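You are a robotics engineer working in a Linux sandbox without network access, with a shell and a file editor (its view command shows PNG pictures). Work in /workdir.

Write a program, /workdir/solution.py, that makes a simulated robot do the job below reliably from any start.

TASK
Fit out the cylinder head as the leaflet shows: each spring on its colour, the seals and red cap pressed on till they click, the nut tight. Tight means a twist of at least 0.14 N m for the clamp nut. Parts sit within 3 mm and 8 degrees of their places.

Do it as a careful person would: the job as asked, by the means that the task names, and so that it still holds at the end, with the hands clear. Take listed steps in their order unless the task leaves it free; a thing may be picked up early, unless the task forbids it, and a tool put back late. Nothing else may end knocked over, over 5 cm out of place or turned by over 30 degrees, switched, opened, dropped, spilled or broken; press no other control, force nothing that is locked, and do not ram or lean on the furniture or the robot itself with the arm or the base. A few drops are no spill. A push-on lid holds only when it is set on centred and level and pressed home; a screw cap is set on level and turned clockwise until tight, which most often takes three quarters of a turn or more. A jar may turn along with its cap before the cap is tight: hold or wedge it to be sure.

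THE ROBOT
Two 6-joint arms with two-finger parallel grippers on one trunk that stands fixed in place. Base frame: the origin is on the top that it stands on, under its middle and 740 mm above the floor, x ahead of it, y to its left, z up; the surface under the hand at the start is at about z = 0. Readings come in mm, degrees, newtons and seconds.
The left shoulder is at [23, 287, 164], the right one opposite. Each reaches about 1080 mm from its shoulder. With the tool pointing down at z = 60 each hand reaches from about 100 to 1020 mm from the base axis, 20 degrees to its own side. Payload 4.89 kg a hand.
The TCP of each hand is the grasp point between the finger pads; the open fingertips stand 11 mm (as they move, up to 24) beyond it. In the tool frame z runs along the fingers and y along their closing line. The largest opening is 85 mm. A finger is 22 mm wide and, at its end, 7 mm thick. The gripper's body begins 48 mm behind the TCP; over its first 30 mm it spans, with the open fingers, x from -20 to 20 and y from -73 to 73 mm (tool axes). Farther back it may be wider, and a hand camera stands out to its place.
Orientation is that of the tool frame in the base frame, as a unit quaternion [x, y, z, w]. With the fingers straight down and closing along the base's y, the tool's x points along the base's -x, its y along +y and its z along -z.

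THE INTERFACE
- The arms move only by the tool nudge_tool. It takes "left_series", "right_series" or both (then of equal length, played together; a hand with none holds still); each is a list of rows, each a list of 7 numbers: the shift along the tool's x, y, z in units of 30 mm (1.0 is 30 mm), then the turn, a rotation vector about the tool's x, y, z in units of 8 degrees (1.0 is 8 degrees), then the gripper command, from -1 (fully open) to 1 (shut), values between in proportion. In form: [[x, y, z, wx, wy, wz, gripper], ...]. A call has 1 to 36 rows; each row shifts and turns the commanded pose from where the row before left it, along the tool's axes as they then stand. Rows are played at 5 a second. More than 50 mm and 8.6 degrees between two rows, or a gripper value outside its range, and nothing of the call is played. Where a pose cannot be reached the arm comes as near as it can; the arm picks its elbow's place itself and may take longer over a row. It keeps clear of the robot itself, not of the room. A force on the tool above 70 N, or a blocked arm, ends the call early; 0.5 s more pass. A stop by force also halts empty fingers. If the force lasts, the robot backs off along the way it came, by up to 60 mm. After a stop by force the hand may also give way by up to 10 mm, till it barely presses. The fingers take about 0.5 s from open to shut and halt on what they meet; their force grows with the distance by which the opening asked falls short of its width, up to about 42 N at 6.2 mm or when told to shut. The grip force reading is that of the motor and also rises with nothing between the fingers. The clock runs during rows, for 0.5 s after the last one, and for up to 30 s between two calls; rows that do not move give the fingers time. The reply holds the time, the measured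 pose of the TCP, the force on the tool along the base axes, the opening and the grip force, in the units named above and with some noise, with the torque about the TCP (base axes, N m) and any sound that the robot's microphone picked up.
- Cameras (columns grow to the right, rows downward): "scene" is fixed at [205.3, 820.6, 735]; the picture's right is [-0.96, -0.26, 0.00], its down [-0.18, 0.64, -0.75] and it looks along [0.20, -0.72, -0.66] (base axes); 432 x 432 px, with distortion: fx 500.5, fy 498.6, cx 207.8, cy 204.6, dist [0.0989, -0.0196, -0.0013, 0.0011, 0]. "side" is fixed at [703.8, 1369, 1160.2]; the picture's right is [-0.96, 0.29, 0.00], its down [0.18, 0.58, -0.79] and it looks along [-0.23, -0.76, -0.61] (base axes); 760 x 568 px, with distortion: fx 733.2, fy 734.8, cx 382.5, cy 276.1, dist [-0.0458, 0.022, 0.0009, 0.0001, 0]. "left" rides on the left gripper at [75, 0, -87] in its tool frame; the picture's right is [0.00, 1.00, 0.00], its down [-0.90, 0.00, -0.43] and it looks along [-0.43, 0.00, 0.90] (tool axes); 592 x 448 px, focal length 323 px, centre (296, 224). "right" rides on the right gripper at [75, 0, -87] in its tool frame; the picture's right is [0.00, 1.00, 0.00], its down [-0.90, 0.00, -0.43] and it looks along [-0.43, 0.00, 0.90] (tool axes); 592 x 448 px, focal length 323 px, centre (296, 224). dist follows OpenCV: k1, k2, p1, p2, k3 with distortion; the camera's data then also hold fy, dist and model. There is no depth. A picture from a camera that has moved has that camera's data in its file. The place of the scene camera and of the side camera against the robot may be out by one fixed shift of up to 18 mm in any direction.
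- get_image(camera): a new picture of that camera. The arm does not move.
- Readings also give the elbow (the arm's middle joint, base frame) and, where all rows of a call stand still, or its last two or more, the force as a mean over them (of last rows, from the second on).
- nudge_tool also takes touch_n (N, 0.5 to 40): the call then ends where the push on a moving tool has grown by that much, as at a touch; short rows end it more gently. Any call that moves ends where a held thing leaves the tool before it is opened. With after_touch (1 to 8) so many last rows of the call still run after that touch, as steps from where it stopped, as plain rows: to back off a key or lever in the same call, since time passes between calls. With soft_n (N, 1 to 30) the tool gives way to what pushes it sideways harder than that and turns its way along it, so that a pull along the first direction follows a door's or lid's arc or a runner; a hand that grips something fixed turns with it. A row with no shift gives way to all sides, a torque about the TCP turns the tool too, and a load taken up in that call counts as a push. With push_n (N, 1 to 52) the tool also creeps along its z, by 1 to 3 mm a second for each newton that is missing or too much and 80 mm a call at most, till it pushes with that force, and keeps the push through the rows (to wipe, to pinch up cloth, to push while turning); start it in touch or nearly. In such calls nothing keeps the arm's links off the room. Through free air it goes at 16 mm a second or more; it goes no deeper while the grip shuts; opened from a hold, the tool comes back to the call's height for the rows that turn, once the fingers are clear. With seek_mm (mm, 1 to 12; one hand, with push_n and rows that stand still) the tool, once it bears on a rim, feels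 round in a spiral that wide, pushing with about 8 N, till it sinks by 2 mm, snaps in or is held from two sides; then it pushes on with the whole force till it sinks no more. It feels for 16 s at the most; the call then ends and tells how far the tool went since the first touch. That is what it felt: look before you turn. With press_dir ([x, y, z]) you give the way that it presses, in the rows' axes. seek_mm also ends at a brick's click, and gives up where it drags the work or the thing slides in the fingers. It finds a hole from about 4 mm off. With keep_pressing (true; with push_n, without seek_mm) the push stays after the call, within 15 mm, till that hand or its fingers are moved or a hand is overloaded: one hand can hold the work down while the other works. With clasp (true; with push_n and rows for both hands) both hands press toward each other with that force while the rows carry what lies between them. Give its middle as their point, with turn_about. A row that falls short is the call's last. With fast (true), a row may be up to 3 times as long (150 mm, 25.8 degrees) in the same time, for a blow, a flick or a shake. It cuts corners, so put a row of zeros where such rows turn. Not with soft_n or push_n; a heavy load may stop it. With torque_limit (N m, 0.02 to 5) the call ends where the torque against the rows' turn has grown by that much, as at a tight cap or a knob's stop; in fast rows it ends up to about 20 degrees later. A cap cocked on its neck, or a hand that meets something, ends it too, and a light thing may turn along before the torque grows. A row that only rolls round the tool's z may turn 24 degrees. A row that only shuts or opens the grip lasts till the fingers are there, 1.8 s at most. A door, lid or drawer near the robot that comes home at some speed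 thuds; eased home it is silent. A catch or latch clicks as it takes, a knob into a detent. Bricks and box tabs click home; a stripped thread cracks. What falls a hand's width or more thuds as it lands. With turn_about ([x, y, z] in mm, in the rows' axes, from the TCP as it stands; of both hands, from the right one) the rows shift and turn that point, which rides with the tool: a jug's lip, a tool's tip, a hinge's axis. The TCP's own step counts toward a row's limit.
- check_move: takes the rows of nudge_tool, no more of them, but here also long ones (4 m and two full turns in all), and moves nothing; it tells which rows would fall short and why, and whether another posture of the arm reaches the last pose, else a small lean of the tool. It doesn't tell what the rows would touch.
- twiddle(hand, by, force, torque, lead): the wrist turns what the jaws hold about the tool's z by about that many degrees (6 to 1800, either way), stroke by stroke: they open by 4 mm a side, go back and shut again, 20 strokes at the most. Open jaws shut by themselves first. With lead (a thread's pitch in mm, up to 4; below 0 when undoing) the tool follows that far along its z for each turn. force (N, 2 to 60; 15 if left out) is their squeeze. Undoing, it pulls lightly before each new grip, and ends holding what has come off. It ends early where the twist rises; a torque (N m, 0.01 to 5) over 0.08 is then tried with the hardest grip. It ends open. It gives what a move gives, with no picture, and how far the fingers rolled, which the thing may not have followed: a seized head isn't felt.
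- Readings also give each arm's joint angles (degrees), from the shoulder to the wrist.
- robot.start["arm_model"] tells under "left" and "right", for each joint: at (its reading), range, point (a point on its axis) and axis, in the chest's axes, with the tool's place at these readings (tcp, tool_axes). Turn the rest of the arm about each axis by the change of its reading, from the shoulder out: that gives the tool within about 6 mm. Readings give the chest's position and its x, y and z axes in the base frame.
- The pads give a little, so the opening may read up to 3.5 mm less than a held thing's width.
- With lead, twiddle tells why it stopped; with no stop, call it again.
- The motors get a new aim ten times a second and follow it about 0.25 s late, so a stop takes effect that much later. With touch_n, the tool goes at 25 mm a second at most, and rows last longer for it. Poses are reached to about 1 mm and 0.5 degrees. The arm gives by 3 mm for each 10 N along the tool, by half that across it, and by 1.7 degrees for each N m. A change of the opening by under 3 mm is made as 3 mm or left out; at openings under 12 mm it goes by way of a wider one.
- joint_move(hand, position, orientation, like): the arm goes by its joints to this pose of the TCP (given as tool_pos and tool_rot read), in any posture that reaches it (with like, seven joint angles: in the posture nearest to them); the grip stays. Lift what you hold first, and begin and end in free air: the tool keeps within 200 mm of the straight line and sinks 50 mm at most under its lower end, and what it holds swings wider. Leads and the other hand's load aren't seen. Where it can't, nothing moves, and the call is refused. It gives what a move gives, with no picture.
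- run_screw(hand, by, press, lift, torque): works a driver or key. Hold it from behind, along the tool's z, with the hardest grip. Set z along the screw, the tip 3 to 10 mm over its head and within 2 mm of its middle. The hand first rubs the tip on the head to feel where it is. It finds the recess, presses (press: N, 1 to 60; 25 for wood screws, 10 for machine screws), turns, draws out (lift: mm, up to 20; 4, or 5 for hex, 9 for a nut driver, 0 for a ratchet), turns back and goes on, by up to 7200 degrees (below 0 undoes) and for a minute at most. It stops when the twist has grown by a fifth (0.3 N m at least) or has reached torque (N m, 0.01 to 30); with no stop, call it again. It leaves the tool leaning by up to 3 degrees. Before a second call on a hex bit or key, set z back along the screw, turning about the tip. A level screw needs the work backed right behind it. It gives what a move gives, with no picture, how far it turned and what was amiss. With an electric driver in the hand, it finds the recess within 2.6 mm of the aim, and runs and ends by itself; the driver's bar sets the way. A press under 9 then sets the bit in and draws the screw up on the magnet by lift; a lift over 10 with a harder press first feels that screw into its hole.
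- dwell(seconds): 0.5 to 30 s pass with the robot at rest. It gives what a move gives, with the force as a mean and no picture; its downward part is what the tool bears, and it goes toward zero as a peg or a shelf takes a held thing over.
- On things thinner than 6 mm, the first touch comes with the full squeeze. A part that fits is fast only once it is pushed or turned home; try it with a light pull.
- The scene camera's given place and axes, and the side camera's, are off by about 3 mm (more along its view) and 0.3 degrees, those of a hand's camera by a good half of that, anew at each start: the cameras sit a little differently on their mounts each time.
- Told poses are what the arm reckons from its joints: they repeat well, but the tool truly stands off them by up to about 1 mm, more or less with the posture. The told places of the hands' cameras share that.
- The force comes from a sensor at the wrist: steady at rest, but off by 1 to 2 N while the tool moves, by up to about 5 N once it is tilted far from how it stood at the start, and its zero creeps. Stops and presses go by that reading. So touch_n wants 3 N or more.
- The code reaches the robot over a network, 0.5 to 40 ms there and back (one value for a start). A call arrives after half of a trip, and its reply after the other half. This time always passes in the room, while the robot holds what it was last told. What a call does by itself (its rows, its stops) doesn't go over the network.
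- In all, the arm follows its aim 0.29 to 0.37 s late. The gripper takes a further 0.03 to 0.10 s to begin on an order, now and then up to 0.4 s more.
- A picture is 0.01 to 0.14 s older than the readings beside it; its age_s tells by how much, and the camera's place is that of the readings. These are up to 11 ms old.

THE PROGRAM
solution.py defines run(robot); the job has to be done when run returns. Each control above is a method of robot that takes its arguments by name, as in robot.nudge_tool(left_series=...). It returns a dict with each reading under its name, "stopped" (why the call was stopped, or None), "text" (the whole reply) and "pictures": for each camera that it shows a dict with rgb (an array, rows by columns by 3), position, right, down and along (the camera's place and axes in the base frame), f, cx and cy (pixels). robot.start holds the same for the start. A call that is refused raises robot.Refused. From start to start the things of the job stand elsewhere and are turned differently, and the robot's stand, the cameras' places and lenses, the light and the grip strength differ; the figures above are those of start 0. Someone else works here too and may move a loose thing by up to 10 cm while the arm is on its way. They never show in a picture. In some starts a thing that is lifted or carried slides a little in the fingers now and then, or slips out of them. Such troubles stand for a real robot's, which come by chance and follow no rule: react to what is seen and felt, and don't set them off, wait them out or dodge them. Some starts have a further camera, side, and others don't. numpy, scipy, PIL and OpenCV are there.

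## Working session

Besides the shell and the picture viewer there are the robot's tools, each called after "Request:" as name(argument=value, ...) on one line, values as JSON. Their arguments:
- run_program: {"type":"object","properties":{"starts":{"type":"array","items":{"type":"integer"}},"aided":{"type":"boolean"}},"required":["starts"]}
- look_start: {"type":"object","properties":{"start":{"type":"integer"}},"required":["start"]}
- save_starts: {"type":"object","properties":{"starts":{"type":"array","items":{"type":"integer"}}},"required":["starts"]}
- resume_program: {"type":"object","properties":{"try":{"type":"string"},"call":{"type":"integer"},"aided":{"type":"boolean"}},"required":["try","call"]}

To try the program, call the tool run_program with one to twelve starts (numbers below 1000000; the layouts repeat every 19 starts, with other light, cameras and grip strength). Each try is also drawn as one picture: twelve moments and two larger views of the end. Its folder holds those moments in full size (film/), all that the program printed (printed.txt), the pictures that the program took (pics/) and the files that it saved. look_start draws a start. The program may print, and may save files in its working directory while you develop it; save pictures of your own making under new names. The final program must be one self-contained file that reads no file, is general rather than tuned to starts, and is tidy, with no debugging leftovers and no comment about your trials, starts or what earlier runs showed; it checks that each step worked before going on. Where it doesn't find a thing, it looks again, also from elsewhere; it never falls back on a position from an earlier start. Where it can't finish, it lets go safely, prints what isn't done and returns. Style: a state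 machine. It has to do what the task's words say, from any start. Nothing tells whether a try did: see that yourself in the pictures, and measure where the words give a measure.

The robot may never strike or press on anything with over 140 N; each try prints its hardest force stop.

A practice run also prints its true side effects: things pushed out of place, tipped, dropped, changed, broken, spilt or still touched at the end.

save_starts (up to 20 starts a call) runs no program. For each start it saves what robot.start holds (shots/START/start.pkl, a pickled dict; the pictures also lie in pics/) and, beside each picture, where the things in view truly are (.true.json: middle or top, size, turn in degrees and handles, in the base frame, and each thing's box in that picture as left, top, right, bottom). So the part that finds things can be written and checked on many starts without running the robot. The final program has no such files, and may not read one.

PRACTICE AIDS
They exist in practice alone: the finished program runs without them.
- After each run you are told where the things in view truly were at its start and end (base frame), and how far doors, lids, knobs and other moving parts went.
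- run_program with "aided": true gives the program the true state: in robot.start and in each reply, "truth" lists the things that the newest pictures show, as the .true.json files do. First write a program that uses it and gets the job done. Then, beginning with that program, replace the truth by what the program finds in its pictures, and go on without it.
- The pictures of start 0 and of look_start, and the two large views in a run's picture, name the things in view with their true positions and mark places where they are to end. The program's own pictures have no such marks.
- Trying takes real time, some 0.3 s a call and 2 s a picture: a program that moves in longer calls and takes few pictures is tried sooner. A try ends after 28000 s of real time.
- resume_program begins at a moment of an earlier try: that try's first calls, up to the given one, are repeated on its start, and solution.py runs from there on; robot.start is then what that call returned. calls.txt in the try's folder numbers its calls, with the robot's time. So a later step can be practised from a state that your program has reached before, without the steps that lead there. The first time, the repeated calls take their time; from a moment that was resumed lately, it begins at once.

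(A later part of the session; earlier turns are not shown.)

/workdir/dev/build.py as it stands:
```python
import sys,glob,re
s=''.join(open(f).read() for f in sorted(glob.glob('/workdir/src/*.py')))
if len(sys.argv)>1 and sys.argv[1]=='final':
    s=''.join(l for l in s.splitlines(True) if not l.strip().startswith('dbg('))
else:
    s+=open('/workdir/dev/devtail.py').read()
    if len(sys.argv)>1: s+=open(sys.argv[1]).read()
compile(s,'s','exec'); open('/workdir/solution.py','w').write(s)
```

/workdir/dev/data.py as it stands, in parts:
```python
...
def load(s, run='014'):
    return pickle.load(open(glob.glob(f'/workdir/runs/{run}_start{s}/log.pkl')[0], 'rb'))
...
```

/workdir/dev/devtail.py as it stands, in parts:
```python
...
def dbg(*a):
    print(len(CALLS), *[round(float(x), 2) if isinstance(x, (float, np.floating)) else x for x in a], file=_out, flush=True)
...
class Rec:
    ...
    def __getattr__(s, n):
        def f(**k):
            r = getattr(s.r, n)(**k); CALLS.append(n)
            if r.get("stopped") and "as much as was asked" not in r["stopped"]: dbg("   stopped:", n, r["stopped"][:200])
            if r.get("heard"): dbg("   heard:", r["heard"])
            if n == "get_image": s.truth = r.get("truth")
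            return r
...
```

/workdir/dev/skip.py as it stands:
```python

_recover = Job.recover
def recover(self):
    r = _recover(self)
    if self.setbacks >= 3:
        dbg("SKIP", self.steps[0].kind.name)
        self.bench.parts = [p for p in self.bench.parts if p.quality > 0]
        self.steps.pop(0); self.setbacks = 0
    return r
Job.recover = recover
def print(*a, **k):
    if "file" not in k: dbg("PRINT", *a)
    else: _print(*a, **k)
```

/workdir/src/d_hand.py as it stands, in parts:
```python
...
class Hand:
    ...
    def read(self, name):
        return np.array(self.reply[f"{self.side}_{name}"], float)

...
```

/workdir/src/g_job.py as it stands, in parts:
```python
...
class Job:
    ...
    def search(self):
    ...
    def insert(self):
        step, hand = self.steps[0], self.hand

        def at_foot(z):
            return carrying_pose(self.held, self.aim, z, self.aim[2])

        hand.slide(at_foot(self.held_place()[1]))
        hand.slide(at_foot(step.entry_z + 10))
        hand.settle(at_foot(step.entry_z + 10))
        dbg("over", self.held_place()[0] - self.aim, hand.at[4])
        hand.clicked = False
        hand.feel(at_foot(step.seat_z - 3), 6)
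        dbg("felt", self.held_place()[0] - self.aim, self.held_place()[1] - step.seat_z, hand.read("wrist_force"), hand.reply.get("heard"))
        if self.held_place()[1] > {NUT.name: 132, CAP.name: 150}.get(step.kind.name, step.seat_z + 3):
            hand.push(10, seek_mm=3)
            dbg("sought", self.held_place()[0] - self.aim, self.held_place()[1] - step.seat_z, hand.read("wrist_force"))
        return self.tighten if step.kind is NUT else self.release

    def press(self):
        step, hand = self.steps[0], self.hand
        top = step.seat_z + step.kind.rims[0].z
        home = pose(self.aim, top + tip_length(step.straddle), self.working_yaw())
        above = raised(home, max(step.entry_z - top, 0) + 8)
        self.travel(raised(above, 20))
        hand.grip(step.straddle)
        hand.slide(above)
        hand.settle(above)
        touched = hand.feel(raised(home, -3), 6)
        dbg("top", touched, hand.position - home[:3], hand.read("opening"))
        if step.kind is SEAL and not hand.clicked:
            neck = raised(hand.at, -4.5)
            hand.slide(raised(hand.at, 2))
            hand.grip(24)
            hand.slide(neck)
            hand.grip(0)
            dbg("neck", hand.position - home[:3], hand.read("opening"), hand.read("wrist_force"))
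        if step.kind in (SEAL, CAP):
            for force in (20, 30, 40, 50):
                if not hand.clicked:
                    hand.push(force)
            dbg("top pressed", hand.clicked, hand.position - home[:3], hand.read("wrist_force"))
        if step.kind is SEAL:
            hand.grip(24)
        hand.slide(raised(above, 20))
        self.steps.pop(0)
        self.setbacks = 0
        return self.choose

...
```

```bash
cd /workdir && cut -c1-260 runs/018_start0/dbg.txt | grep -v " plan \| state \|sank\| head \| over " | sed -n '3,40p'; echo ...; cut -c1-330 runs/018_start0/dbg.txt | grep -v " plan \| state \|sank\| head " | tail -42
```

```text
55 parts 15
76 gripped [-0.82  0.36 -0.51] 16.9 41.9 [ 0.1 -0.7 -0.6]
77 in hand [-0.69 -0.19] 0.0 0.89 16.9
83 put down [ 350.53 -470.13   -9.7 ] -0.01
103 gripped [ 0.23  0.37 -0.53] 0.0 33.7 [0.  0.  0.1]
103 PRINT Setback: the fingers did not close on the seal
123 gripped [-0.47 -0.97 -0.23] 16.4 41.7 [-0.2  0.2 -0.1]
124 in hand [-0.62 -0.01] 0.0 0.89 16.4
129 in hand [ 0.21 -0.04] 0.0 0.89 16.4
137 felt [-0.25 -0.29 -0.04] 1.61 [0.9 0.7 1. ] None
151 top True [ 0.65 -0.24  1.2 ] 9.9
155 neck [ 0.55 -0.24 -2.9 ] 14.0 [0.2 0.1 0.1]
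156    pushed 20 [-2.  -3.1 20.9] [402.3  35.2 105.3] 14.0
158    heard: snap
158    pushed 30 [-4.6 -5.7 26.7] [402.   35.1 104.2] 14.0
159 top pressed True [ 0.45  0.06 -4.2 ] [ 0.  -0.5  2.4]
171 gripped [0.17 0.16 0.07] 16.9 42.0 [ 0.1 -0.2 -0.5]
172 in hand [ 0.17 -0.09] 0.0 0.97 16.9
176 in hand [0.7  0.68] 0.0 0.58 16.9
184 felt [ 0.01  0.58 -0.13] 26.4 [-0.7 -0.8  0.3] None
185    heard: snap
185    pushed 10 [0.3 0.4 0.2] [337.   35.1  95.7] 16.9
185 sought [-0.84 -0.18 -0.02] -0.1 [0.3 0.4 0.2]
199 top True [-0.39 -0.48 -0.1 ] 10.4
199 top pressed True [-0.39 -0.48 -0.1 ] [ 0.7 -0.3  0.3]
219 gripped [ 0.03 -0.03 -0.53] 17.2 41.9 [-0.1  0.1 -0.3]
220 in hand [ 0.25 -0.11] 0.0 1.0 17.2
225 in hand [ 0.29 -0.03] 0.0 0.94 17.2
228 felt [-0.42 -0.09 -0.12] 26.0 [ 0.3  0.2 -0.6] None
229    pushed 10 [0.2 0.2 0.7] [401.1 -35.2  96.8] 17.2
229 sought [-0.3  -0.09 -0.69] 1.6 [0.2 0.2 0.7]
243 top True [0.13 0.1  1.3 ] 9.1
247 neck [-0.07  0.1  -3.4 ] 14.8 [ 0.5 -2.3  0.1]
248    pushed 20 [-4.3 -5.2 19.8] [401.7 -34.9 104.7] 14.8
250    heard: snap
250    pushed 30 [ -6.1 -10.   29.2] [401.8 -35.1 103.8] 14.8
251 top pressed True [ 0.23 -0.3  -4.7 ] [ 1.3 -3.6 -0.3]
270 gripped [ 0.2  -0.26 -0.05] 16.9 41.9 [ 0.1  0.1 -0.7]
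...
632 felt [ 0.54 -0.45 -0.13] 2.2 [ 0.4 -0.8  1.4] None
646 top True [-0.73  0.05 -0.27] 15.6
663 gripped [-0.02  0.55 -0.37] 31.2 42.5 [ 0.2 -0.8  1. ]
664 in hand [-0.68 -0.09] 0.0 0.42 31.2
668 in hand [-0.14  0.08] 0.0 0.43 31.2
675 over [-0.44  0.39 -0.22] -0.12
676 felt [-0.19 -0.41  0.35] 2.6 [ 0.7 -1.   1.5] None
686 top False [ 0.17 -0.36 -0.37] 16.1
703 gripped [-0.39  0.2   0.54] 13.5 41.7 [0.2 0.4 0.5]
704 in hand [-0.15  0.47] 0.0 0.83 13.5
708 in hand [ 0.31 -0.46] 0.0 0.94 13.5
715 over [ 0.2   0.51 -0.07] -0.0
716 felt [-0.2   0.21 -0.07] 0.1 [ 0.5  0.4 -1.8] None
730 top False [ 0.52  0.24 -0.4 ] 0.0
746 gripped [-0.1  -0.01  0.29] 17.7 41.9 [ 0.7  1.  -0.1]
747 in hand [ 0.02 -0.14] 0.13 0.86 17.7
751 in hand [ 0.06 -0.09] 0.13 0.81 17.7
751 injector top [-0.39  0.12  0.  ]
758 over [ 0.24 -0.67  0.05] -0.23
759 felt [ 0.3  -0.34 -0.07] 0.0 [0.4 0.8 0.8] None
773 top True [ 0.13 -0.25 -0.5 ] 0.0
787 gripped [-0.1   0.28 -0.03] 16.9 41.7 [0.6 0.6 0.5]
788 in hand [ 0.4  -0.14] 0.0 1.0 16.9
792 in hand [0.28 0.01] 0.0 0.67 16.9
799 over [0.44 0.81 0.1 ] 0.11
800 felt [-0.06  0.01  0.1 ] 8.8 [0.4 0.4 0.9] None
801 twiddled [307.4    0.2  152.8   -0.11  -0.23] None 720.0 None 26.0 strokes: 6
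803 twiddled [307.6    0.3  149.5   -1.15   0.01] None 720.0 None 26.0 strokes: 6
805 twiddled [307.9    0.2  146.    -0.8    0.58] None 720.0 None 26.0 strokes: 6
807    stopped: twiddle the twist at the wrist rose to the torque asked for
807 twiddled [307.9   -0.   146.1   -8.15   0.12] the twist at the wrist rose to the torque asked for 1.0 None 26.0 stopped: the twist at the wrist rose to the torque asked for
830 gripped [ 0.3  -0.71 -0.89] 17.9 42.1 [0.3 0.2 0.3]
831 in hand [-0.41 -0.01] 0.0 0.61 17.9
836 in hand [-0.41 -0.17] 0.0 0.83 17.9
836 injector top [-0.43  0.15  0.  ]
838 over [-0.02 -0.18 -0.16] 0.12
839 felt [0.33 0.03 0.18] 1.4 [ 0.6 -0.1  1. ] None
853 top True [0.01 0.28 1.  ] 0.0
854    pushed 20 [-2.6 -2.9 18.6] [369.4   0.9 184. ] 0.0
856    heard: snap
856    pushed 30 [-4.4 -4.1 26.7] [369.6   1.2 182.5] 0.0
857 top pressed True [ 0.21  0.48 -0.5 ] [-0.6  0.1  3.7]
```

```bash
cd /workdir && for s in 0 2 3; do echo == $s; grep "PRINT\|SKIP\|thud\|left the tool" runs/018_start$s/dbg.txt | cut -c1-150; grep "in hand" runs/018_start$s/dbg.txt | awk '{$2="";$3="";printf "%s;", $0}' | tr -s ' '; echo; done
```

```text
== 0
103 PRINT Setback: the fingers did not close on the seal
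77 [-0.69 -0.19] 0.0 0.89 16.9;124 [-0.62 -0.01] 0.0 0.89 16.4;129 [ 0.21 -0.04] 0.0 0.89 16.4;172 [ 0.17 -0.09] 0.0 0.97 16.9;176 [0.7 0.68] 0.0 0.58 16.9;220 [ 0.25 -0.11] 0.0 1.0 17.2;225 [ 0.29 -0.03] 0.0 0.94 17.2;271 [-0.38 -0.45] 0.0 0.72 16.9;298 [-0.81 -0.13] 0.0 0.97 16.4;303 [-0.09 -0.21] 0.0 0.75 16.4;352 [-0.23 -0.28] 0.0 0.53 30.7;356 [0.12 0.08] 0.0 0.58 30.7;401 [ 0.31 -0.04] 0.0 0.62 31.2;406 [-0.04 0.04] 0.0 0.62 31.2;442 [0.14 0.12] 0.0 0.57 31.2;462 [-0.65 0.01] 0.0 0.62 31.2;467 [-0.03 0.06] 0.0 0.62 31.2;503 [-0.55 0.1 ] 0.0 0.67 31.2;508 [ 0.36 -0.22] 0.0 0.62 31.2;543 [-0.38 -0.09] 0.0 0.47 32.0;547 [-0.55 -0.07] 0.0 0.53 32.0;580 [-0.31 -0.15] 0.0 0.58 32.0;584 [ 0.21 -0. ] 0.0 0.43 32.0;620 [-0.18 -0.12] 0.0 0.6 31.2;624 [-0.16 -0.08] 0.0 0.53 31.2;664 [-0.68 -0.09] 0.0 0.42 31.2;668 [-0.14 0.08] 0.0 0.43 31.2;704 [-0.15 0.47] 0.0 0.83 13.5;708 [ 0.31 -0.46] 0.0 0.94 13.5;747 [ 0.02 -0.14] 0.13 0.86 17.7;751 [ 0.06 -0.09] 0.13 0.81 17.7;788 [ 0.4 -0.14] 0.0 1.0 16.9;792 [0.28 0.01] 0.0 0.67 16.9;831 [-0.41 -0.01] 0.0 0.61 17.9;836 [-0.41 -0.17] 0.0 0.83 17.9;
== 2
421    stopped: nudge_tool stopped in row 3 (left hand): the held thing left the tool; the commanded pose is now the measured one
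421    heard: thud
421 PRINT Setback: the left arm was stopped: stopped in row 3 (left hand): the held thing left the tool; the commanded pose is now the measured one
428 PRINT Setback: the yellow spring is not where it was
435 PRINT Setback: the yellow spring is not where it was
439 SKIP yellow spring
74 [1.06 0.08] 0.0 1.0 17.2;78 [-0.17 0.13] 0.0 0.58 17.2;117 [-0.07 0.65] 0.0 0.75 17.2;121 [0.19 0.39] 0.0 0.69 17.2;170 [0.34 0.6 ] 0.0 0.81 17.2;194 [0.84 0.05] 0.0 0.89 17.2;199 [-0.4 0.62] 0.0 0.64 17.2;251 [0.07 0.16] 0.0 0.78 17.2;255 [ 0.04 -0.04] 0.0 0.56 17.2;302 [-0.77 -0.08] 0.0 0.56 31.2;306 [0.29 0.31] 0.0 0.57 31.2;339 [-0.47 -0.21] 0.0 0.72 31.2;343 [ 0.2 -0.43] 0.0 0.61 31.2;380 [-0.65 -0.29] 0.0 0.6 30.4;384 [ 0.3 -0.15] 0.0 0.62 30.4;418 [-0.52 -0.15] 0.0 0.53 31.2;453 [ 0.08 -0.07] 0.0 0.57 31.6;457 [-0.47 -0.15] 0.0 0.51 31.6;498 [-0.18 -0.16] 0.0 0.49 31.6;502 [-0.24 -0.23] 0.0 0.43 31.6;540 [ 0.07 -0.16] 0.0 0.71 31.6;563 [ 0.07 -0.15] 0.0 0.54 31.6;568 [ 0.06 -0.24] 0.0 0.36 31.6;600 [-0.82 -0.24] 0.0 0.39 31.2;624 [-0.83 -0.36] 0.0 0.58 31.2;629 [ 0.06 -0.15] 0.0 0.4 31.2;665 [ 0.24 -0.89] 0.0 0.86 14.0;669 [-0.56 0.78] 0.0 0.94 13.6;706 [-0.08 0.09] 0.36 0.89 17.6;711 [-0.96 0.12] 0.45 0.67 17.6;746 [-0.02 -0.04] 0.0 1.0 17.2;751 [-0.01 0.05] 0.0 0.78 17.2;785 [0.71 0.04] 0.0 0.81 17.6;789 [0.54 0.19] 0.0 0.92 17.6;
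== 3
73 [-0.46 -0.06] 0.0 0.86 17.2;77 [-0.42 0.1 ] 0.0 0.83 17.2;114 [-0.89 -0.04] 0.0 0.86 17.2;118 [-0.89 -0.05] 0.0 0.75 17.2;169 [ 1.1 -0.13] 0.0 1.0 17.2;173 [ 1.16 -0.13] 0.0 1.0 17.2;228 [ 0.29 -0.11] 0.0 0.89 17.2;232 [ 0.57 -0.94] 0.0 0.69 17.2;283 [0.03 0.02] 0.0 0.62 30.4;287 [0.03 0.11] 0.0 0.58 30.4;325 [0.06 0.34] 0.0 0.6 30.4;329 [-0.08 0.07] 0.0 0.62 30.4;368 [ 0.4 -0.08] 0.0 0.57 31.2;372 [ 0.68 -0.06] 0.0 0.56 31.2;409 [-0.08 0.02] 0.0 0.51 30.8;413 [ 0.6 -0.13] 0.0 0.67 30.8;447 [-0.11 -0.17] 0.0 0.57 31.7;451 [-0.62 -0.04] 0.0 0.46 31.7;494 [ 0.04 -0.15] 0.0 0.33 31.7;517 [-0.27 -0.04] 0.0 0.39 31.7;521 [ 0.7 -0.04] 0.0 0.33 31.7;558 [ 0.56 -0.08] 0.0 0.53 31.7;562 [ 0.61 -0.01] 0.0 0.38 31.7;600 [ 0.12 -0.05] 0.0 0.4 31.7;605 [ 0.21 -0.03] 0.0 0.4 31.7;644 [-0.12 -0.01] 0.0 1.0 14.1;649 [-1.29 0.07] 0.0 0.92 14.1;693 [-0.06 -0.09] 0.15 0.83 17.6;718 [ 0.01 -0.21] -0.07 0.76 17.6;723 [ 0.01 -0.09] 0.08 0.9 17.6;759 [-0.17 -0.2 ] 0.0 1.0 16.7;763 [-0.2 -0.1] 0.0 0.64 16.7;797 [ 0.09 -0.04] 0.0 0.89 17.6;802 [-0.11 0.01] 0.0 0.89 17.6;
```

```bash
cd /workdir && python - <<'EOF'
import pickle
L=pickle.load(open('runs/018_start2/log.pkl','rb'))
for e in L:
    if 415<e['n']<440:
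        print(e['n'],e['side'],e['tcp'],[t for t in e['truth'] if t['name']=='exhaust spring' and t['centre'][2]<60])
EOF
for s in 2 3; do grep "twiddled\|state insert nut" -A0 runs/018_start$s/dbg.txt | cut -c1-150; grep -A2 "state insert nut" runs/018_start$s/dbg.txt | tail -1; done; sed -n '416,424p' runs/018_start2/calls.txt; ls runs/018_start2/pics/4[12]*png
```

```text
418 left [344.9 274.3  45.6] [{'name': 'exhaust spring', 'centre': [345.0, 274.0, 22.0], 'size': [31.0, 31.0, 44.0], 'yaw': -31.0, 'tilt': 0, 'foot_top_z': [0.0, 44.0]}]
425 left [344.1 274.  340.2] [{'name': 'exhaust spring', 'centre': [444.0, 91.0, 16.0], 'size': [31.0, 31.0, 44.0], 'yaw': 28.0, 'tilt': 90, 'foot_top_z': [-6.0, 37.0]}]
428 left [441.2  93.3 195.6] [{'name': 'exhaust spring', 'centre': [444.0, 91.0, 16.0], 'size': [31.0, 31.0, 44.0], 'yaw': 28.0, 'tilt': 90, 'foot_top_z': [-6.0, 37.0]}]
432 left [441.2  93.5 340.4] [{'name': 'exhaust spring', 'centre': [444.0, 91.0, 16.0], 'size': [31.0, 31.0, 44.0], 'yaw': 28.0, 'tilt': 90, 'foot_top_z': [-6.0, 37.0]}]
435 left [442.8  90.9 195.7] [{'name': 'exhaust spring', 'centre': [444.0, 91.0, 16.0], 'size': [31.0, 31.0, 44.0], 'yaw': 28.0, 'tilt': 90, 'foot_top_z': [-6.0, 37.0]}]
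439 left [442.6  90.9 339.8] [{'name': 'exhaust spring', 'centre': [444.0, 91.0, 16.0], 'size': [31.0, 31.0, 44.0], 'yaw': 28.0, 'tilt': 90, 'foot_top_z': [-6.0, 37.0]}]
751 state insert nut
--
760 twiddled [258.3  -50.4  152.3    0.12   0.34] None 720.0 None 26.0 strokes: 6
762 twiddled [258.4  -50.4  149.     0.11  -0.57] None 720.0 None 26.0 strokes: 6
764 twiddled [258.2  -50.5  146.     0.     0.11] None 720.0 None 26.0 strokes: 6
--
766 twiddled [258.2  -50.3  146.    -8.02  -0.11] the twist at the wrist rose to the torque asked for 0.0 None 26.0 stopped: the twist at the wrist ro
759 felt [-0.02  0.1  -0.2 ] 8.9 [ 0.3 -0.3  1.5] None
763 state insert nut
--
772 twiddled [309.     1.   153.    -0.23   0.8 ] None 720.0 None 26.0 strokes: 6
774 twiddled [308.5   -0.2  149.9   -0.46   1.15] None 720.0 None 26.0 strokes: 6
776 twiddled [308.5   -0.4  146.1   -0.69   0.23] None 720.0 None 26.0 strokes: 6
--
778 twiddled [308.4   -0.2  146.3  -12.06  -0.23] the twist at the wrist rose to the torque asked for 8.0 None 26.0 stopped: the twist at the wrist ro
771 felt [ 0.33  0.08 -0.03] 9.2 [ 0.5 -0.2  1.2] None
416 599.8 s nudge_tool
417 602.0 s nudge_tool
418 602.0 s get_image
419 603.4 s nudge_tool
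420 605.1 s nudge_tool
421 606.2 s nudge_tool
422 607.7 s nudge_tool
423 608.9 s nudge_tool
424 610.1 s nudge_tool
runs/018_start2/pics/424_left.png
runs/018_start2/pics/428_left.png
```

```bash
cd /workdir && sed -i 's/hand.feel(raised(home, -3), 6)/hand.feel(raised(home, -7), 6)/; s/hand.feel(at_foot(step.seat_z - 3), 6)/hand.feel(at_foot(step.seat_z - 6), 6)/' src/g_job.py && python - <<'EOF'
p='/workdir/dev/devtail.py'; s=open(p).read()
s=s.replace('''dbg("   stopped:", n, r["stopped"][:200])''','''dbg("   stopped:", n, r["stopped"][:200], r["left_tool_pos"], r["right_tool_pos"])''')
open(p,'w').write(s)
EOF
python dev/build.py dev/skip.py
```

```text
(no output)
```

Request:
run_program(starts=[4,5,6,7,8,9,10,11,12,13], aided=true)

```text
start 4: the program ran to its end; ended at 1234 s after 841 calls; force stops 0; side effects: none; picture: runs/019_start4/film.png
truly, at the start (base frame, mm): inlet spring middle [281.0, 176.0, 22.0], turned 134.0 degrees; valve retainer middle [505.0, -51.0, 6.0], turned 48.0 degrees; inlet spring middle [497.0, 169.0, 22.0], turned 140.0 degrees; valve retainer middle [467.0, 30.0, 6.0], turned 169.0 degrees; exhaust spring middle [358.0, 286.0, 22.0], turned -71.0 degrees; valve retainer middle [394.0, 128.0, 6.0], turned -152.0 degrees; exhaust spring middle [529.0, 345.0, 22.0], turned 77.0 degrees; valve retainer middle [285.0, 241.0, 6.0], turned 52.0 degrees; pencil injector middle [450.0, -290.0, 76.0], turned -90.0 degrees; injector clamp middle [162.0, -57.0, 5.0], turned -73.0 degrees; stem seal middle [402.0, -232.0, 8.0], turned -105.0 degrees; stem seal middle [328.0, -398.0, 8.0], turned -135.0 degrees; stem seal middle [190.0, -261.0, 8.0], turned 96.0 degrees; stem seal middle [563.0, -311.0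, 8.0], turned 20.0 degrees; clamp nut middle [507.0, -262.0, 7.0], turned 165.0 degrees; injector cap middle [137.0, -186.0, 9.0], turned 56.0 degrees
truly, at the end (base frame, mm): inlet spring middle [402.0, -65.0, 82.0], turned 164.0 degrees; valve retainer middle [402.0, -135.0, 104.0], turned -126.0 degrees; inlet spring middle [338.0, -65.0, 82.0], turned 165.0 degrees; valve retainer middle [338.0, -136.0, 104.0], turned -164.0 degrees; exhaust spring middle [402.0, -135.0, 82.0], turned -70.0 degrees; valve retainer middle [338.0, -65.0, 104.0], turned -129.0 degrees; exhaust spring middle [338.0, -136.0, 82.0], turned 66.0 degrees; valve retainer middle [402.0, -65.0, 104.0], turned 67.0 degrees; pencil injector middle [370.0, -100.0, 82.0], turned -82.0 degrees; injector clamp middle [340.0, -100.0, 115.0], turned -90.0 degrees; stem seal middle [402.0, -65.0, 77.0], turned 164.0 degrees; stem seal middle [338.0, -135.0, 77.0], turned -108.0 degrees; stem seal middle [402.0, -135.0, 77.0], turned 107.0 degrees; stem seal middle [338.0, -65.0, 77.0], turned -12.0 degrees; clamp nut middle [308.0, -100.0, 127.0], turned 137.0 degrees; injector cap middle [370.0, -100.0, 151.0], turned 19.0 degrees

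start 5: the program ran to its end; ended at 310 s after 218 calls; force stops 0; side effects: none; picture: runs/019_start5/film.png
truly, at the start (base frame, mm): inlet spring middle [308.0, 405.0, 22.0], turned -31.0 degrees; valve retainer middle [182.0, 343.0, 6.0], turned -66.0 degrees; inlet spring middle [330.0, 106.0, 22.0], turned 74.0 degrees; valve retainer middle [451.0, -47.0, 6.0], turned 115.0 degrees; exhaust spring middle [289.0, 267.0, 22.0], turned 91.0 degrees; valve retainer middle [464.0, 41.0, 6.0], turned 66.0 degrees; exhaust spring middle [456.0, 191.0, 22.0], turned 64.0 degrees; valve retainer middle [435.0, 363.0, 6.0], turned -123.0 degrees; pencil injector middle [400.0, -240.0, 76.0], turned -90.0 degrees; injector clamp middle [173.0, 36.0, 5.0], turned 173.0 degrees; stem seal middle [219.0, 76.0, 8.0], turned 119.0 degrees; stem seal middle [171.0, -219.0, 8.0], turned -149.0 degrees; stem seal middle [110.0, -287.0, 8.0], turned -69.0 degrees; stem seal middle [191.0, -375.0, 8.0], turned 116.0 degrees; clamp nut middle [294.0, -318.0, 7.0], turned -100.0 degrees; injector cap middle [253.0, -292.0, 9.0], turned 18.0 degrees
truly, at the end (base frame, mm): inlet spring middle [308.0, 405.0, 22.0], turned -31.0 degrees; valve retainer middle [182.0, 343.0, 6.0], turned -66.0 degrees; inlet spring middle [330.0, 106.0, 22.0], turned 74.0 degrees; valve retainer middle [451.0, -47.0, 6.0], turned 115.0 degrees; exhaust spring middle [289.0, 267.0, 22.0], turned 91.0 degrees; valve retainer middle [464.0, 41.0, 6.0], turned 66.0 degrees; exhaust spring middle [456.0, 191.0, 22.0], turned 64.0 degrees; valve retainer middle [435.0, 363.0, 6.0], turned -123.0 degrees; pencil injector middle [400.0, -240.0, 76.0], turned -90.0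 degrees; injector clamp middle [173.0, 36.0, 5.0], turned 173.0 degrees; stem seal middle [352.0, -15.0, 77.0], turned 136.0 degrees; stem seal middle [288.0, -15.0, 77.0], turned -143.0 degrees; stem seal middle [108.0, -270.0, 8.0], turned 36.0 degrees; stem seal middle [191.0, -375.0, 8.0], turned 116.0 degrees; clamp nut middle [294.0, -318.0, 7.0], turned -100.0 degrees; injector cap middle [253.0, -292.0, 9.0], turned 18.0 degrees

start 6: the program ran to its end; ended at 1242 s after 841 calls; force stops 0; side effects: none; picture: runs/019_start6/film.png
truly, at the start (base frame, mm): inlet spring middle [522.0, 37.0, 22.0], turned 14.0 degrees; valve retainer middle [311.0, 228.0, 6.0], turned 178.0 degrees; inlet spring middle [352.0, 63.0, 22.0], turned -118.0 degrees; valve retainer middle [484.0, 126.0, 6.0], turned -116.0 degrees; exhaust spring middle [486.0, 226.0, 22.0], turned -68.0 degrees; valve retainer middle [403.0, 154.0, 6.0], turned 27.0 degrees; exhaust spring middle [417.0, 39.0, 22.0], turned -78.0 degrees; valve retainer middle [244.0, 177.0, 6.0], turned 141.0 degrees; pencil injector middle [450.0, -290.0, 76.0], turned -90.0 degrees; injector clamp middle [272.0, -311.0, 5.0], turned 68.0 degrees; stem seal middle [256.0, -427.0, 8.0], turned 134.0 degrees; stem seal middle [311.0, -244.0, 8.0], turned -147.0 degrees; stem seal middle [517.0, -18.0, 8.0], turned -42.0 degrees; stem seal middle [376.0, -347.0, 8.0], turned -47.0 degrees; clamp nut middle [476.0, -231.0, 7.0], turned 104.0 degrees; injector cap middle [408.0, -265.0, 9.0], turned 34.0 degrees
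truly, at the end (base frame, mm): inlet spring middle [402.0, -65.0, 82.0], turned 40.0 degrees; valve retainer middle [402.0, -135.0, 104.0], turned -165.0 degrees; inlet spring middle [338.0, -65.0, 82.0], turned -91.0 degrees; valve retainer middle [402.0, -65.0, 104.0], turned -104.0 degrees; exhaust spring middle [338.0, -135.0, 82.0], turned -55.0 degrees; valve retainer middle [338.0, -65.0, 104.0], turned 43.0 degrees; exhaust spring middle [402.0, -135.0, 82.0], turned 2.0 degrees; valve retainer middle [338.0, -135.0, 104.0], turned 167.0 degrees; pencil injector middle [370.0, -100.0, 82.0], turned -82.0 degrees; injector clamp middle [340.0, -99.0, 115.0], turned -90.0 degrees; stem seal middle [338.0, -135.0, 77.0], turned -178.0 degrees; stem seal middle [402.0, -65.0, 77.0], turned -110.0 degrees; stem seal middle [402.0, -135.0, 77.0], turned -37.0 degrees; clamp nut middle [308.0, -100.0, 127.0], turned 20.0 degrees; injector cap middle [370.0, -100.0, 151.0], turned 56.0 degrees; parts carton middle [710.0, 580.0, 35.0], turned -93.0 degrees

start 7: the program ran to its end; ended at 1237 s after 835 calls; force stops 0; side effects: none; picture: runs/019_start7/film.png
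truly, at the start (base frame, mm): inlet spring middle [244.0, 302.0, 22.0], turned 40.0 degrees; valve retainer middle [264.0, -144.0, 6.0], turned -27.0 degrees; inlet spring middle [346.0, 371.0, 22.0], turned 118.0 degrees; valve retainer middle [347.0, 437.0, 6.0], turned -48.0 degrees; exhaust spring middle [373.0, 145.0, 22.0], turned -111.0 degrees; valve retainer middle [371.0, 288.0, 6.0], turned 100.0 degrees; exhaust spring middle [301.0, 197.0, 22.0], turned -146.0 degrees; valve retainer middle [499.0, 230.0, 6.0], turned -141.0 degrees; pencil injector middle [450.0, -190.0, 76.0], turned -90.0 degrees; injector clamp middle [573.0, -130.0, 5.0], turned -165.0 degrees; stem seal middle [277.0, -245.0, 8.0], turned 76.0 degrees; stem seal middle [155.0, -370.0, 8.0], turned -57.0 degrees; stem seal middle [487.0, -369.0, 8.0], turned -113.0 degrees; stem seal middle [357.0, -199.0, 8.0], turned -55.0 degrees; clamp nut middle [337.0, -270.0, 7.0], turned -3.0 degrees; injector cap middle [400.0, -132.0, 9.0], turned 36.0 degrees
truly, at the end (base frame, mm): inlet spring middle [339.0, 35.0, 82.0], turned 15.0 degrees; valve retainer middle [339.0, 35.0, 104.0], turned -59.0 degrees; inlet spring middle [403.0, 34.0, 82.0], turned 96.0 degrees; valve retainer middle [403.0, 34.0, 104.0], turned -84.0 degrees; exhaust spring middle [402.0, -35.0, 82.0], turned -48.0 degrees; valve retainer middle [402.0, -35.0, 104.0], turned 98.0 degrees; exhaust spring middle [338.0, -34.0, 82.0], turned -125.0 degrees; valve retainer middle [338.0, -35.0, 104.0], turned -134.0 degrees; pencil injector middle [370.0, 0.0, 82.0], turned -105.0 degrees; injector clamp middle [340.0, 0.0, 115.0], turned -90.0 degrees; stem seal middle [338.0, 35.0, 77.0], turned 66.0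 degrees; stem seal middle [338.0, -35.0, 77.0], turned -37.0 degrees; stem seal middle [402.0, -35.0, 77.0], turned -107.0 degrees; stem seal middle [402.0, 35.0, 77.0], turned -73.0 degrees; clamp nut middle [308.0, 0.0, 127.0], turned -40.0 degrees; injector cap middle [370.0, 0.0, 151.0], turned -44.0 degrees

start 8: the program ran to its end; ended at 1290 s after 814 calls; force stops 0; side effects: none; picture: runs/019_start8/film.png
truly, at the start (base frame, mm): inlet spring middle [305.0, 416.0, 22.0], turned 169.0 degrees; valve retainer middle [185.0, -121.0, 6.0], turned 41.0 degrees; inlet spring middle [167.0, 222.0, 22.0], turned 70.0 degrees; valve retainer middle [462.0, 370.0, 6.0], turned 142.0 degrees; exhaust spring middle [403.0, 191.0, 22.0], turned -169.0 degrees; valve retainer middle [320.0, 177.0, 6.0], turned -165.0 degrees; exhaust spring middle [279.0, 270.0, 22.0], turned 175.0 degrees; valve retainer middle [387.0, 247.0, 6.0], turned 163.0 degrees; pencil injector middle [450.0, -140.0, 76.0], turned -90.0 degrees; injector clamp middle [546.0, -152.0, 5.0], turned -102.0 degrees; stem seal middle [442.0, -208.0, 8.0], turned -176.0 degrees; stem seal middle [315.0, -113.0, 8.0], turned 120.0 degrees; stem seal middle [358.0, -302.0, 8.0], turned 103.0 degrees; stem seal middle [227.0, -304.0, 8.0], turned -13.0 degrees; clamp nut middle [261.0, -173.0, 7.0], turned 90.0 degrees; injector cap middle [448.0, -375.0, 9.0], turned -175.0 degrees
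truly, at the end (base frame, mm): inlet spring middle [402.0, 84.0, 82.0], turned 142.0 degrees; valve retainer middle [337.0, 85.0, 104.0], turned 5.0 degrees; inlet spring middle [338.0, 85.0, 82.0], turned 73.0 degrees; valve retainer middle [338.0, 15.0, 104.0], turned 126.0 degrees; exhaust spring middle [338.0, 15.0, 82.0], turned -100.0 degrees; valve retainer middle [402.0, 15.0, 104.0], turned -75.0 degrees; exhaust spring middle [402.0, 15.0, 82.0], turned -173.0 degrees; valve retainer middle [402.0, 84.0, 104.0], turned 164.0 degrees; pencil injector middle [370.0, 50.0, 82.0], turned -108.0 degrees; injector clamp middle [339.0, 50.0, 115.0], turned -90.0 degrees; stem seal middle [402.0, 85.0, 77.0], turned 150.0 degrees; stem seal middle [338.0, 85.0, 77.0], turned 69.0 degrees; stem seal middle [338.0, 15.0, 77.0], turned 106.0 degrees; stem seal middle [402.0, 15.0, 77.0], turned 22.0 degrees; clamp nut middle [308.0, 50.0, 127.0], turned 78.0 degrees; injector cap middle [370.0, 50.0, 151.0], turned -157.0 degrees

start 9: the program ran to its end; ended at 1376 s after 1010 calls; force stops 0; side effects: none; picture: runs/019_start9/film.png
truly, at the start (base frame, mm): inlet spring middle [488.0, -231.0, 22.0], turned -22.0 degrees; valve retainer middle [533.0, 254.0, 6.0], turned 125.0 degrees; inlet spring middle [280.0, 65.0, 22.0], turned -7.0 degrees; valve retainer middle [514.0, -161.0, 6.0], turned -105.0 degrees; exhaust spring middle [238.0, 192.0, 22.0], turned 21.0 degrees; valve retainer middle [328.0, 136.0, 6.0], turned 30.0 degrees; exhaust spring middle [210.0, 308.0, 22.0], turned -115.0 degrees; valve retainer middle [467.0, 170.0, 6.0], turned 114.0 degrees; pencil injector middle [450.0, -290.0, 76.0], turned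 -90.0 degrees; injector clamp middle [519.0, -2.0, 5.0], turned -22.0 degrees; stem seal middle [297.0, -439.0, 8.0], turned 36.0 degrees; stem seal middle [509.0, -308.0, 8.0], turned -86.0 degrees; stem seal middle [194.0, -175.0, 8.0], turned -180.0 degrees; stem seal middle [545.0, -330.0, 8.0], turned -80.0 degrees; clamp nut middle [480.0, -390.0, 7.0], turned -141.0 degrees; injector cap middle [223.0, -83.0, 9.0], turned 51.0 degrees
truly, at the end (base frame, mm): inlet spring middle [401.0, -65.0, 82.0], turned -28.0 degrees; valve retainer middle [339.0, -136.0, 110.0], turned 126.0 degrees; inlet spring middle [337.0, -65.0, 82.0], turned 38.0 degrees; valve retainer middle [337.0, -65.0, 104.0], turned -130.0 degrees; exhaust spring middle [402.0, -135.0, 82.0], turned 45.0 degrees; valve retainer middle [401.0, -65.0, 104.0], turned 47.0 degrees; exhaust spring middle [338.0, -136.0, 82.0], turned 15.0 degrees; valve retainer middle [402.0, -136.0, 104.0], turned 130.0 degrees; pencil injector middle [370.0, -100.0, 82.0], turned -91.0 degrees; injector clamp middle [340.0, -100.0, 115.0], turned -90.0 degrees; stem seal middle [338.0, -135.0, 77.0], turned 108.0 degrees; stem seal middle [338.0, -65.0, 77.0], turned -49.0 degrees; stem seal middle [402.0, -65.0, 77.0], turned 145.0 degrees; stem seal middle [402.0, -135.0, 77.0], turned -103.0 degrees; clamp nut middle [308.0, -100.0, 127.0], turned -160.0 degrees; injector cap middle [370.0, -100.0, 151.0], turned 32.0 degrees

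start 10: the program ran to its end; ended at 1266 s after 861 calls; force stops 0; side effects: none; picture: runs/019_start10/film.png
truly, at the start (base frame, mm): inlet spring middle [333.0, 68.0, 22.0], turned -15.0 degrees; valve retainer middle [394.0, 274.0, 6.0], turned -37.0 degrees; inlet spring middle [469.0, 35.0, 22.0], turned -170.0 degrees; valve retainer middle [342.0, 378.0, 6.0], turned 112.0 degrees; exhaust spring middle [324.0, 187.0, 22.0], turned 177.0 degrees; valve retainer middle [398.0, 31.0, 6.0], turned 66.0 degrees; exhaust spring middle [126.0, -48.0, 22.0], turned -41.0 degrees; valve retainer middle [211.0, 245.0, 6.0], turned 169.0 degrees; pencil injector middle [450.0, -290.0, 76.0], turned -90.0 degrees; injector clamp middle [286.0, -289.0, 5.0], turned 116.0 degrees; stem seal middle [402.0, -232.0, 8.0], turned -129.0 degrees; stem seal middle [391.0, -503.0, 8.0], turned 68.0 degrees; stem seal middle [168.0, -257.0, 8.0], turned 36.0 degrees; stem seal middle [445.0, -451.0, 8.0], turned 151.0 degrees; clamp nut middle [256.0, -160.0, 7.0], turned 43.0 degrees; injector cap middle [520.0, -332.0, 9.0], turned -13.0 degrees
truly, at the end (base frame, mm): inlet spring middle [337.0, -65.0, 82.0], turned 26.0 degrees; valve retainer middle [402.0, -136.0, 104.0], turned -41.0 degrees; inlet spring middle [402.0, -66.0, 82.0], turned -100.0 degrees; valve retainer middle [338.0, -136.0, 104.0], turned 85.0 degrees; exhaust spring middle [402.0, -135.0, 82.0], turned -164.0 degrees; valve retainer middle [402.0, -65.0, 104.0], turned 151.0 degrees; exhaust spring middle [338.0, -136.0, 82.0], turned -96.0 degrees; valve retainer middle [338.0, -65.0, 104.0], turned 162.0 degrees; pencil injector middle [370.0, -100.0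, 82.0], turned -82.0 degrees; injector clamp middle [340.0, -100.0, 115.0], turned -90.0 degrees; stem seal middle [338.0, -65.0, 77.0], turned 31.0 degrees; stem seal middle [338.0, -135.0, 77.0], turned 180.0 degrees; clamp nut middle [308.0, -100.0, 127.0], turned 20.0 degrees; injector cap middle [370.0, -100.0, 151.0], turned -31.0 degrees

start 11: the program ran to its end; ended at 1291 s after 853 calls; force stops 0; side effects: none; picture: runs/019_start11/film.png
truly, at the start (base frame, mm): inlet spring middle [352.0, 171.0, 22.0], turned 146.0 degrees; valve retainer middle [419.0, 427.0, 6.0], turned 163.0 degrees; inlet spring middle [204.0, 237.0, 22.0], turned 171.0 degrees; valve retainer middle [341.0, 339.0, 6.0], turned 38.0 degrees; exhaust spring middle [238.0, 472.0, 22.0], turned -34.0 degrees; valve retainer middle [316.0, 246.0, 6.0], turned -54.0 degrees; exhaust spring middle [363.0, 486.0, 22.0], turned 77.0 degrees; valve retainer middle [424.0, 262.0, 6.0], turned -168.0 degrees; pencil injector middle [450.0, -190.0, 76.0], turned -90.0 degrees; injector clamp middle [322.0, -119.0, 5.0], turned 91.0 degrees; stem seal middle [237.0, -332.0, 8.0], turned 144.0 degrees; stem seal middle [350.0, -214.0, 8.0], turned -74.0 degrees; stem seal middle [196.0, -102.0, 8.0], turned -75.0 degrees; stem seal middle [444.0, -130.0, 8.0], turned 172.0 degrees; clamp nut middle [545.0, -234.0, 7.0], turned 19.0 degrees; injector cap middle [229.0, -415.0, 9.0], turned -70.0 degrees
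truly, at the end (base frame, mm): inlet spring middle [402.0, 36.0, 82.0], turned 171.0 degrees; valve retainer middle [402.0, -35.0, 104.0], turned 144.0 degrees; inlet spring middle [338.0, 35.0, 82.0], turned 165.0 degrees; valve retainer middle [338.0, 35.0, 104.0], turned 23.0 degrees; exhaust spring middle [338.0, -35.0, 82.0], turned -89.0 degrees; valve retainer middle [402.0, 36.0, 104.0], turned -48.0 degrees; exhaust spring middle [402.0, -35.0, 82.0], turned 42.0 degrees; valve retainer middle [338.0, -35.0, 104.0], turned -170.0 degrees; pencil injector middle [370.0, 1.0, 82.0], turned -101.0 degrees; injector clamp middle [322.0, -119.0, 5.0], turned 91.0 degrees; stem seal middle [402.0, -34.0, 77.0], turned 176.0 degrees; stem seal middle [337.0, 35.0, 77.0], turned -87.0 degrees; stem seal middle [338.0, -35.0, 77.0], turned -89.0 degrees; clamp nut middle [308.0, 0.0, 127.0], turned -30.0 degrees; injector cap middle [229.0, -414.0, 9.0], turned -69.0 degrees; single cylinder head middle [370.0, 1.0, 68.0], turned -90.0 degrees

start 12: the program ran to its end; ended at 1269 s after 885 calls; force stops 0; side effects: none; picture: runs/019_start12/film.png
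truly, at the start (base frame, mm): inlet spring middle [507.0, 145.0, 22.0], turned 30.0 degrees; valve retainer middle [280.0, 209.0, 6.0], turned -39.0 degrees; inlet spring middle [208.0, 202.0, 22.0], turned 7.0 degrees; valve retainer middle [159.0, 65.0, 6.0], turned 71.0 degrees; exhaust spring middle [404.0, 81.0, 22.0], turned 44.0 degrees; valve retainer middle [505.0, 8.0, 6.0], turned 115.0 degrees; exhaust spring middle [387.0, 421.0, 22.0], turned 132.0 degrees; valve retainer middle [243.0, 45.0, 6.0], turned 143.0 degrees; pencil injector middle [450.0, -290.0, 76.0], turned -90.0 degrees; injector clamp middle [522.0, -292.0, 5.0], turned 38.0 degrees; stem seal middle [324.0, -218.0, 8.0], turned -170.0 degrees; stem seal middle [322.0, -455.0, 8.0], turned -159.0 degrees; stem seal middle [254.0, -338.0, 8.0], turned -92.0 degrees; stem seal middle [314.0, -371.0, 8.0], turned -121.0 degrees; clamp nut middle [215.0, -178.0, 7.0], turned -143.0 degrees; injector cap middle [221.0, -237.0, 9.0], turned 75.0 degrees
truly, at the end (base frame, mm): inlet spring middle [338.0, -65.0, 82.0], turned 52.0 degrees; valve retainer middle [338.0, -135.0, 104.0], turned -20.0 degrees; inlet spring middle [402.0, -65.0, 82.0], turned 31.0 degrees; valve retainer middle [338.0, -65.0, 104.0], turned 132.0 degrees; exhaust spring middle [402.0, -135.0, 82.0], turned 76.0 degrees; valve retainer middle [402.0, -135.0, 104.0], turned 118.0 degrees; exhaust spring middle [338.0, -135.0, 82.0], turned 105.0 degrees; valve retainer middle [401.0, -65.0, 104.0], turned -179.0 degrees; pencil injector middle [370.0, -100.0, 82.0], turned -90.0 degrees; injector clamp middle [340.0, -100.0, 115.0], turned -90.0 degrees; stem seal middle [338.0, -65.0, 77.0], turned -122.0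 degrees; stem seal middle [338.0, -135.0, 77.0], turned -48.0 degrees; stem seal middle [402.0, -135.0, 77.0], turned -96.0 degrees; clamp nut middle [308.0, -100.0, 127.0], turned -164.0 degrees; injector cap middle [370.0, -100.0, 151.0], turned 93.0 degrees; parts carton middle [710.0, 580.0, 35.0], turned -93.0 degrees

start 13: the program ran to its end; ended at 1260 s after 875 calls; force stops 0; side effects: none; picture: runs/019_start13/film.png
truly, at the start (base frame, mm): inlet spring middle [242.0, 179.0, 22.0], turned 105.0 degrees; valve retainer middle [66.0, 115.0, 6.0], turned 159.0 degrees; inlet spring middle [117.0, -26.0, 22.0], turned -86.0 degrees; valve retainer middle [334.0, 335.0, 6.0], turned 177.0 degrees; exhaust spring middle [421.0, 143.0, 22.0], turned -46.0 degrees; valve retainer middle [355.0, 189.0, 6.0], turned -72.0 degrees; exhaust spring middle [283.0, 262.0, 22.0], turned -8.0 degrees; valve retainer middle [462.0, 414.0, 6.0], turned -159.0 degrees; pencil injector middle [350.0, -190.0, 76.0], turned -90.0 degrees; injector clamp middle [315.0, -310.0, 5.0], turned 174.0 degrees; stem seal middle [270.0, -407.0, 8.0], turned 86.0 degrees; stem seal middle [69.0, -120.0, 8.0], turned -179.0 degrees; stem seal middle [121.0, -108.0, 8.0], turned 17.0 degrees; stem seal middle [178.0, -310.0, 8.0], turned 108.0 degrees; clamp nut middle [192.0, -232.0, 7.0], turned -143.0 degrees; injector cap middle [415.0, -89.0, 9.0], turned -13.0 degrees
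truly, at the end (base frame, mm): inlet spring middle [238.0, 35.0, 82.0], turned 132.0 degrees; valve retainer middle [302.0, -36.0, 104.0], turned -140.0 degrees; inlet spring middle [302.0, 35.0, 82.0], turned -136.0 degrees; valve retainer middle [238.0, 35.0, 104.0], turned 162.0 degrees; exhaust spring middle [238.0, -36.0, 82.0], turned -27.0 degrees; valve retainer middle [303.0, 35.0, 104.0], turned -56.0 degrees; exhaust spring middle [302.0, -36.0, 82.0], turned -7.0 degrees; valve retainer middle [238.0, -35.0, 104.0], turned -174.0 degrees; pencil injector middle [270.0, 0.0, 82.0], turned -104.0 degrees; injector clamp middle [240.0, 0.0, 115.0], turned -90.0 degrees; stem seal middle [302.0, -36.0, 77.0], turned 150.0 degrees; stem seal middle [238.0, 35.0, 77.0], turned 122.0 degrees; stem seal middle [302.0, 34.0, 77.0], turned -40.0 degrees; stem seal middle [238.0, -35.0, 77.0], turned 122.0 degrees; clamp nut middle [208.0, 0.0, 127.0], turned -159.0 degrees; injector cap middle [270.0, 0.0, 151.0], turned -28.0 degrees
```

```bash
cd /workdir && cat > dev/odd.py <<'EOF'
import sys,glob,re
run=sys.argv[1]
for d in sorted(glob.glob(f'/workdir/runs/{run}_start*'),key=lambda d:int(d.split('start')[1])):
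    out=[]; st=''
    for l in open(d+'/dbg.txt'):
        l=l.rstrip(); n=l.split()[0] if l else ''
        if ' state ' in l: st=' '.join(l.split()[2:]); continue
        odd=any(k in l for k in('PRINT','SKIP','thud','crack','limit','blocked','ODD'))
        if 'left the tool' in l: odd=True; l=re.sub(r'nudge_tool stopped|; the commanded.*one','',l)
        m=re.search(r'in hand \[\s*(\S+)\s+(\S+?)\s*\] (\S+) (\S+) (\S+)',l)
        if m and (abs(float(m[1]))>1.5 or abs(float(m[2]))>1.2 or float(m[4])<0.3 or abs(float(m[3]))>1.5): odd=True
        m=re.search(r' top (True|False) \[\s*(\S+)\s+(\S+)\s+(\S+?)\s*\]',l)
        if m and (m[1]=='False' or abs(float(m[4])-0.3)>1.6): odd=True
        if 'top pressed False' in l: odd=True
        if 'PRINT Setback' in l and 'left the tool' in l: odd=False
        if odd: out.append(f'  {l[:130]} <{st}>')
    print(d.split('/')[-1]); print('\n'.join(out[:int(sys.argv[2]) if len(sys.argv)>2 else 14]))
EOF
python dev/odd.py 019
```

```text
019_start4
  129 in hand [-0.68 -1.24] 0.0 0.58 17.2 <carry seal>
  564 PRINT Setback: the fingers did not close on the retainer <pick retainer>
  673 in hand [-2.37 -0.47] 0.0 0.94 14.0 <carry injector>
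019_start5
  209 PRINT Setback: the right arm fell short of its goal <pick seal>
  210 PRINT Setback: the right arm fell short of its goal <recover seal>
  211 PRINT Setback: the right arm fell short of its goal <recover seal>
  212 PRINT Setback: the right arm fell short of its goal <recover seal>
  213 PRINT Setback: the right arm fell short of its goal <recover seal>
  214 PRINT Setback: the right arm fell short of its goal <recover seal>
  215 PRINT Setback: the right arm fell short of its goal <recover seal>
  216 PRINT Setback: the right arm fell short of its goal <recover seal>
  217 PRINT Setback: the right arm fell short of its goal <finish seal>
  218 PRINT Setback: the right arm fell short of its goal <finish seal>
019_start6
  741    stopped: nudge_tool stopped in row 9 (right hand): the arm was blocked; the commanded pose is now the measured one [430.3,  <inspect nut>
  741 PRINT Setback: the right arm was stopped: stopped in row 9 (right hand): the arm was blocked; the commanded pose is now the me <inspect nut>
019_start7
  386 in hand [-1.88 -0.07] 0.0 0.4 30.4 <carry blue spring>
019_start8
  223 top True [-0.51  0.53 18.2 ] 10.5 <press seal>
  693 top True [ 0.38 -0.27 -1.6 ] 0.0 <press injector>
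  734 top True [-0.35  0.02 -1.7 ] 0.0 <press clamp>
019_start9
  505    stopped:  in row 5 (left hand): the held thing left the tool [238.6, 292.7, 183.8] [430.2, -520.6, 340.4] <pick yellow spring>
  791    stopped:  in row 6 (left hand): the held thing left the tool [521.1, 165.8, 215.0] [430.2, -520.2, 340.2] <carry retainer>
  791    heard: thud <carry retainer>
  814 in hand [ 2.28 -0.14] 0.0 0.57 32.0 <pick retainer>
  819 in hand [ 1.9  -0.05] 0.0 0.49 32.0 <carry retainer>
  838 top True [ 0.72 -0.28  6.83] 16.6 <press retainer>
  943 in hand [ 1.9  -0.07] 0.0 0.72 16.9 <carry nut>
019_start10

019_start11
  172 PRINT Setback: the fingers did not close on the seal <pick seal>
  726 PRINT Setback: the fingers met something on the way to the clamp <pick clamp>
  747 PRINT Setback: the fingers met something on the way to the clamp <pick clamp>
  771 PRINT Setback: the fingers met something on the way to the clamp <pick clamp>
  775 SKIP clamp <recover clamp>
  844 PRINT Setback: the right arm fell short of its goal <pick cap>
  845 PRINT Setback: the right arm fell short of its goal <recover cap>
  846 PRINT Setback: the right arm fell short of its goal <recover cap>
  847 PRINT Setback: the right arm fell short of its goal <recover cap>
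  848 PRINT Setback: the right arm fell short of its goal <recover cap>
  849 PRINT Setback: the right arm fell short of its goal <recover cap>
  850 PRINT Setback: the right arm fell short of its goal <recover cap>
  851 PRINT Setback: the right arm fell short of its goal <recover cap>
  852 PRINT Setback: the right arm fell short of its goal <finish cap>
019_start12
  371 in hand [-1.52 -0.06] 0.0 0.53 30.4 <carry yellow spring>
  454 in hand [-2.83 -0.04] 0.0 0.46 31.8 <carry retainer>
019_start13
  99 top True [ 0.6   0.41 20.3 ] 9.6 <press seal>
  187 PRINT Setback: the fingers did not close on the seal <pick seal>
```

```bash
cd /workdir && f(){ awk -v a=$2 -v b=$3 '$1>=a && $1<=b' runs/019_start$1/dbg.txt | grep -v "sank\| head \|state" | sed 's/nudge_tool stopped//; s/the commanded pose is now the measured one//; s/Grasp(at=array//' | tr -s ' '| cut -c1-170; echo; }; f 5 195 210; f 11 836 845; f 6 735 745; f 8 205 232; f 13 84 106; f 11 712 727
```

```text
197 plan [ 109.12 -286.63 54.44] ([ 112.16, -282.37, 29.11, 54.44, -25. ]), opening=31.0)
206 gripped [ 0.04 -0.03 -0.01] 17.2 41.6 [ 1.4 -0.3 1.3]
207 in hand [-0.03 -0.86] 0.0 0.53 17.2
209 PRINT Setback: the right arm fell short of its goal
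210 PRINT Setback: the right arm fell short of its goal

841 gripped [0.52 0.47 0.43] 17.5 38.7 [-0.8 -0.6 -0.3]
842 in hand [-0.2 0.87] 0.0 0.56 17.5
844 PRINT Setback: the right arm fell short of its goal
845 PRINT Setback: the right arm fell short of its goal

738 top True [ 0.19 -0.16 -0.7 ] 0.0
740 plan [ 475.73 -232.06 91.37] ([ 487.37, -228.64, 28.41, 376.37, -45. ]), opening=31.0)
741 stopped: in row 9 (right hand): the arm was blocked; [430.3, 519.8, 340.3] [580.6, -192.1, 137.3]
741 PRINT Setback: the right arm was stopped: stopped in row 9 (right hand): the arm was blocked; 

207 over [ 0.1 -0.63 -0.15] -0.34
208 felt [-0.4 -0.21 -0.03] 25.2 [ 0.8 0.7 -0.1] None
209 pushed 10 [ 0.7 -0.3 1.4] [400.7 14.1 97.1] 17.3
209 sought [-1.22 -0.7 -0.03] 1.2 [ 0.7 -0.3 1.4]
223 top True [-0.51 0.53 18.2 ] 10.5
227 neck [-0.31 -0.57 14.2 ] 8.2 [-0.1 -3.6 1.5]
228 pushed 20 [-4.6 -7.4 20.6] [401.9 14.5 122.6] 8.2
230 pushed 30 [-4.5 -8.8 24.2] [402.1 14.3 120.4] 8.2
232 pushed 40 [-1.8 -8.4 24.9] [403.4 14.4 113.6] 8.2

84 felt [0.23 0.07 0.37] 25.1 [ 0.4 -0.2 0.6] None
85 pushed 10 [ 0.5 -0.7 1.2] [302.1 33.9 97. ] 16.8
85 sought [ 0.69 -0.86 0.26] 1.2 [ 0.5 -0.7 1.2]
99 top True [ 0.6 0.41 20.3 ] 9.6
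103 neck [ 0.4 -0.79 16.1 ] 8.0 [ 1.3 -3.1 1.1]
104 pushed 20 [-2.1 -6.9 18. ] [302.3 34.3 123.3] 8.0
106 pushed 30 [ 0.5 -7.1 17.7] [302.6 34.5 116.3] 8.0

716 plan [ 323.35 -119.09 -178.62] ([ 301.52, -119.62, 25.4 , -178.62, -55. ]), opening=31.5)
723 plan [ 321.54 -118.97 -178.83] ([ 299.72, -119.41, 25.4 , -178.83, -55. ]), opening=31.5)
726 PRINT Setback: the fingers met something on the way to the clamp
```

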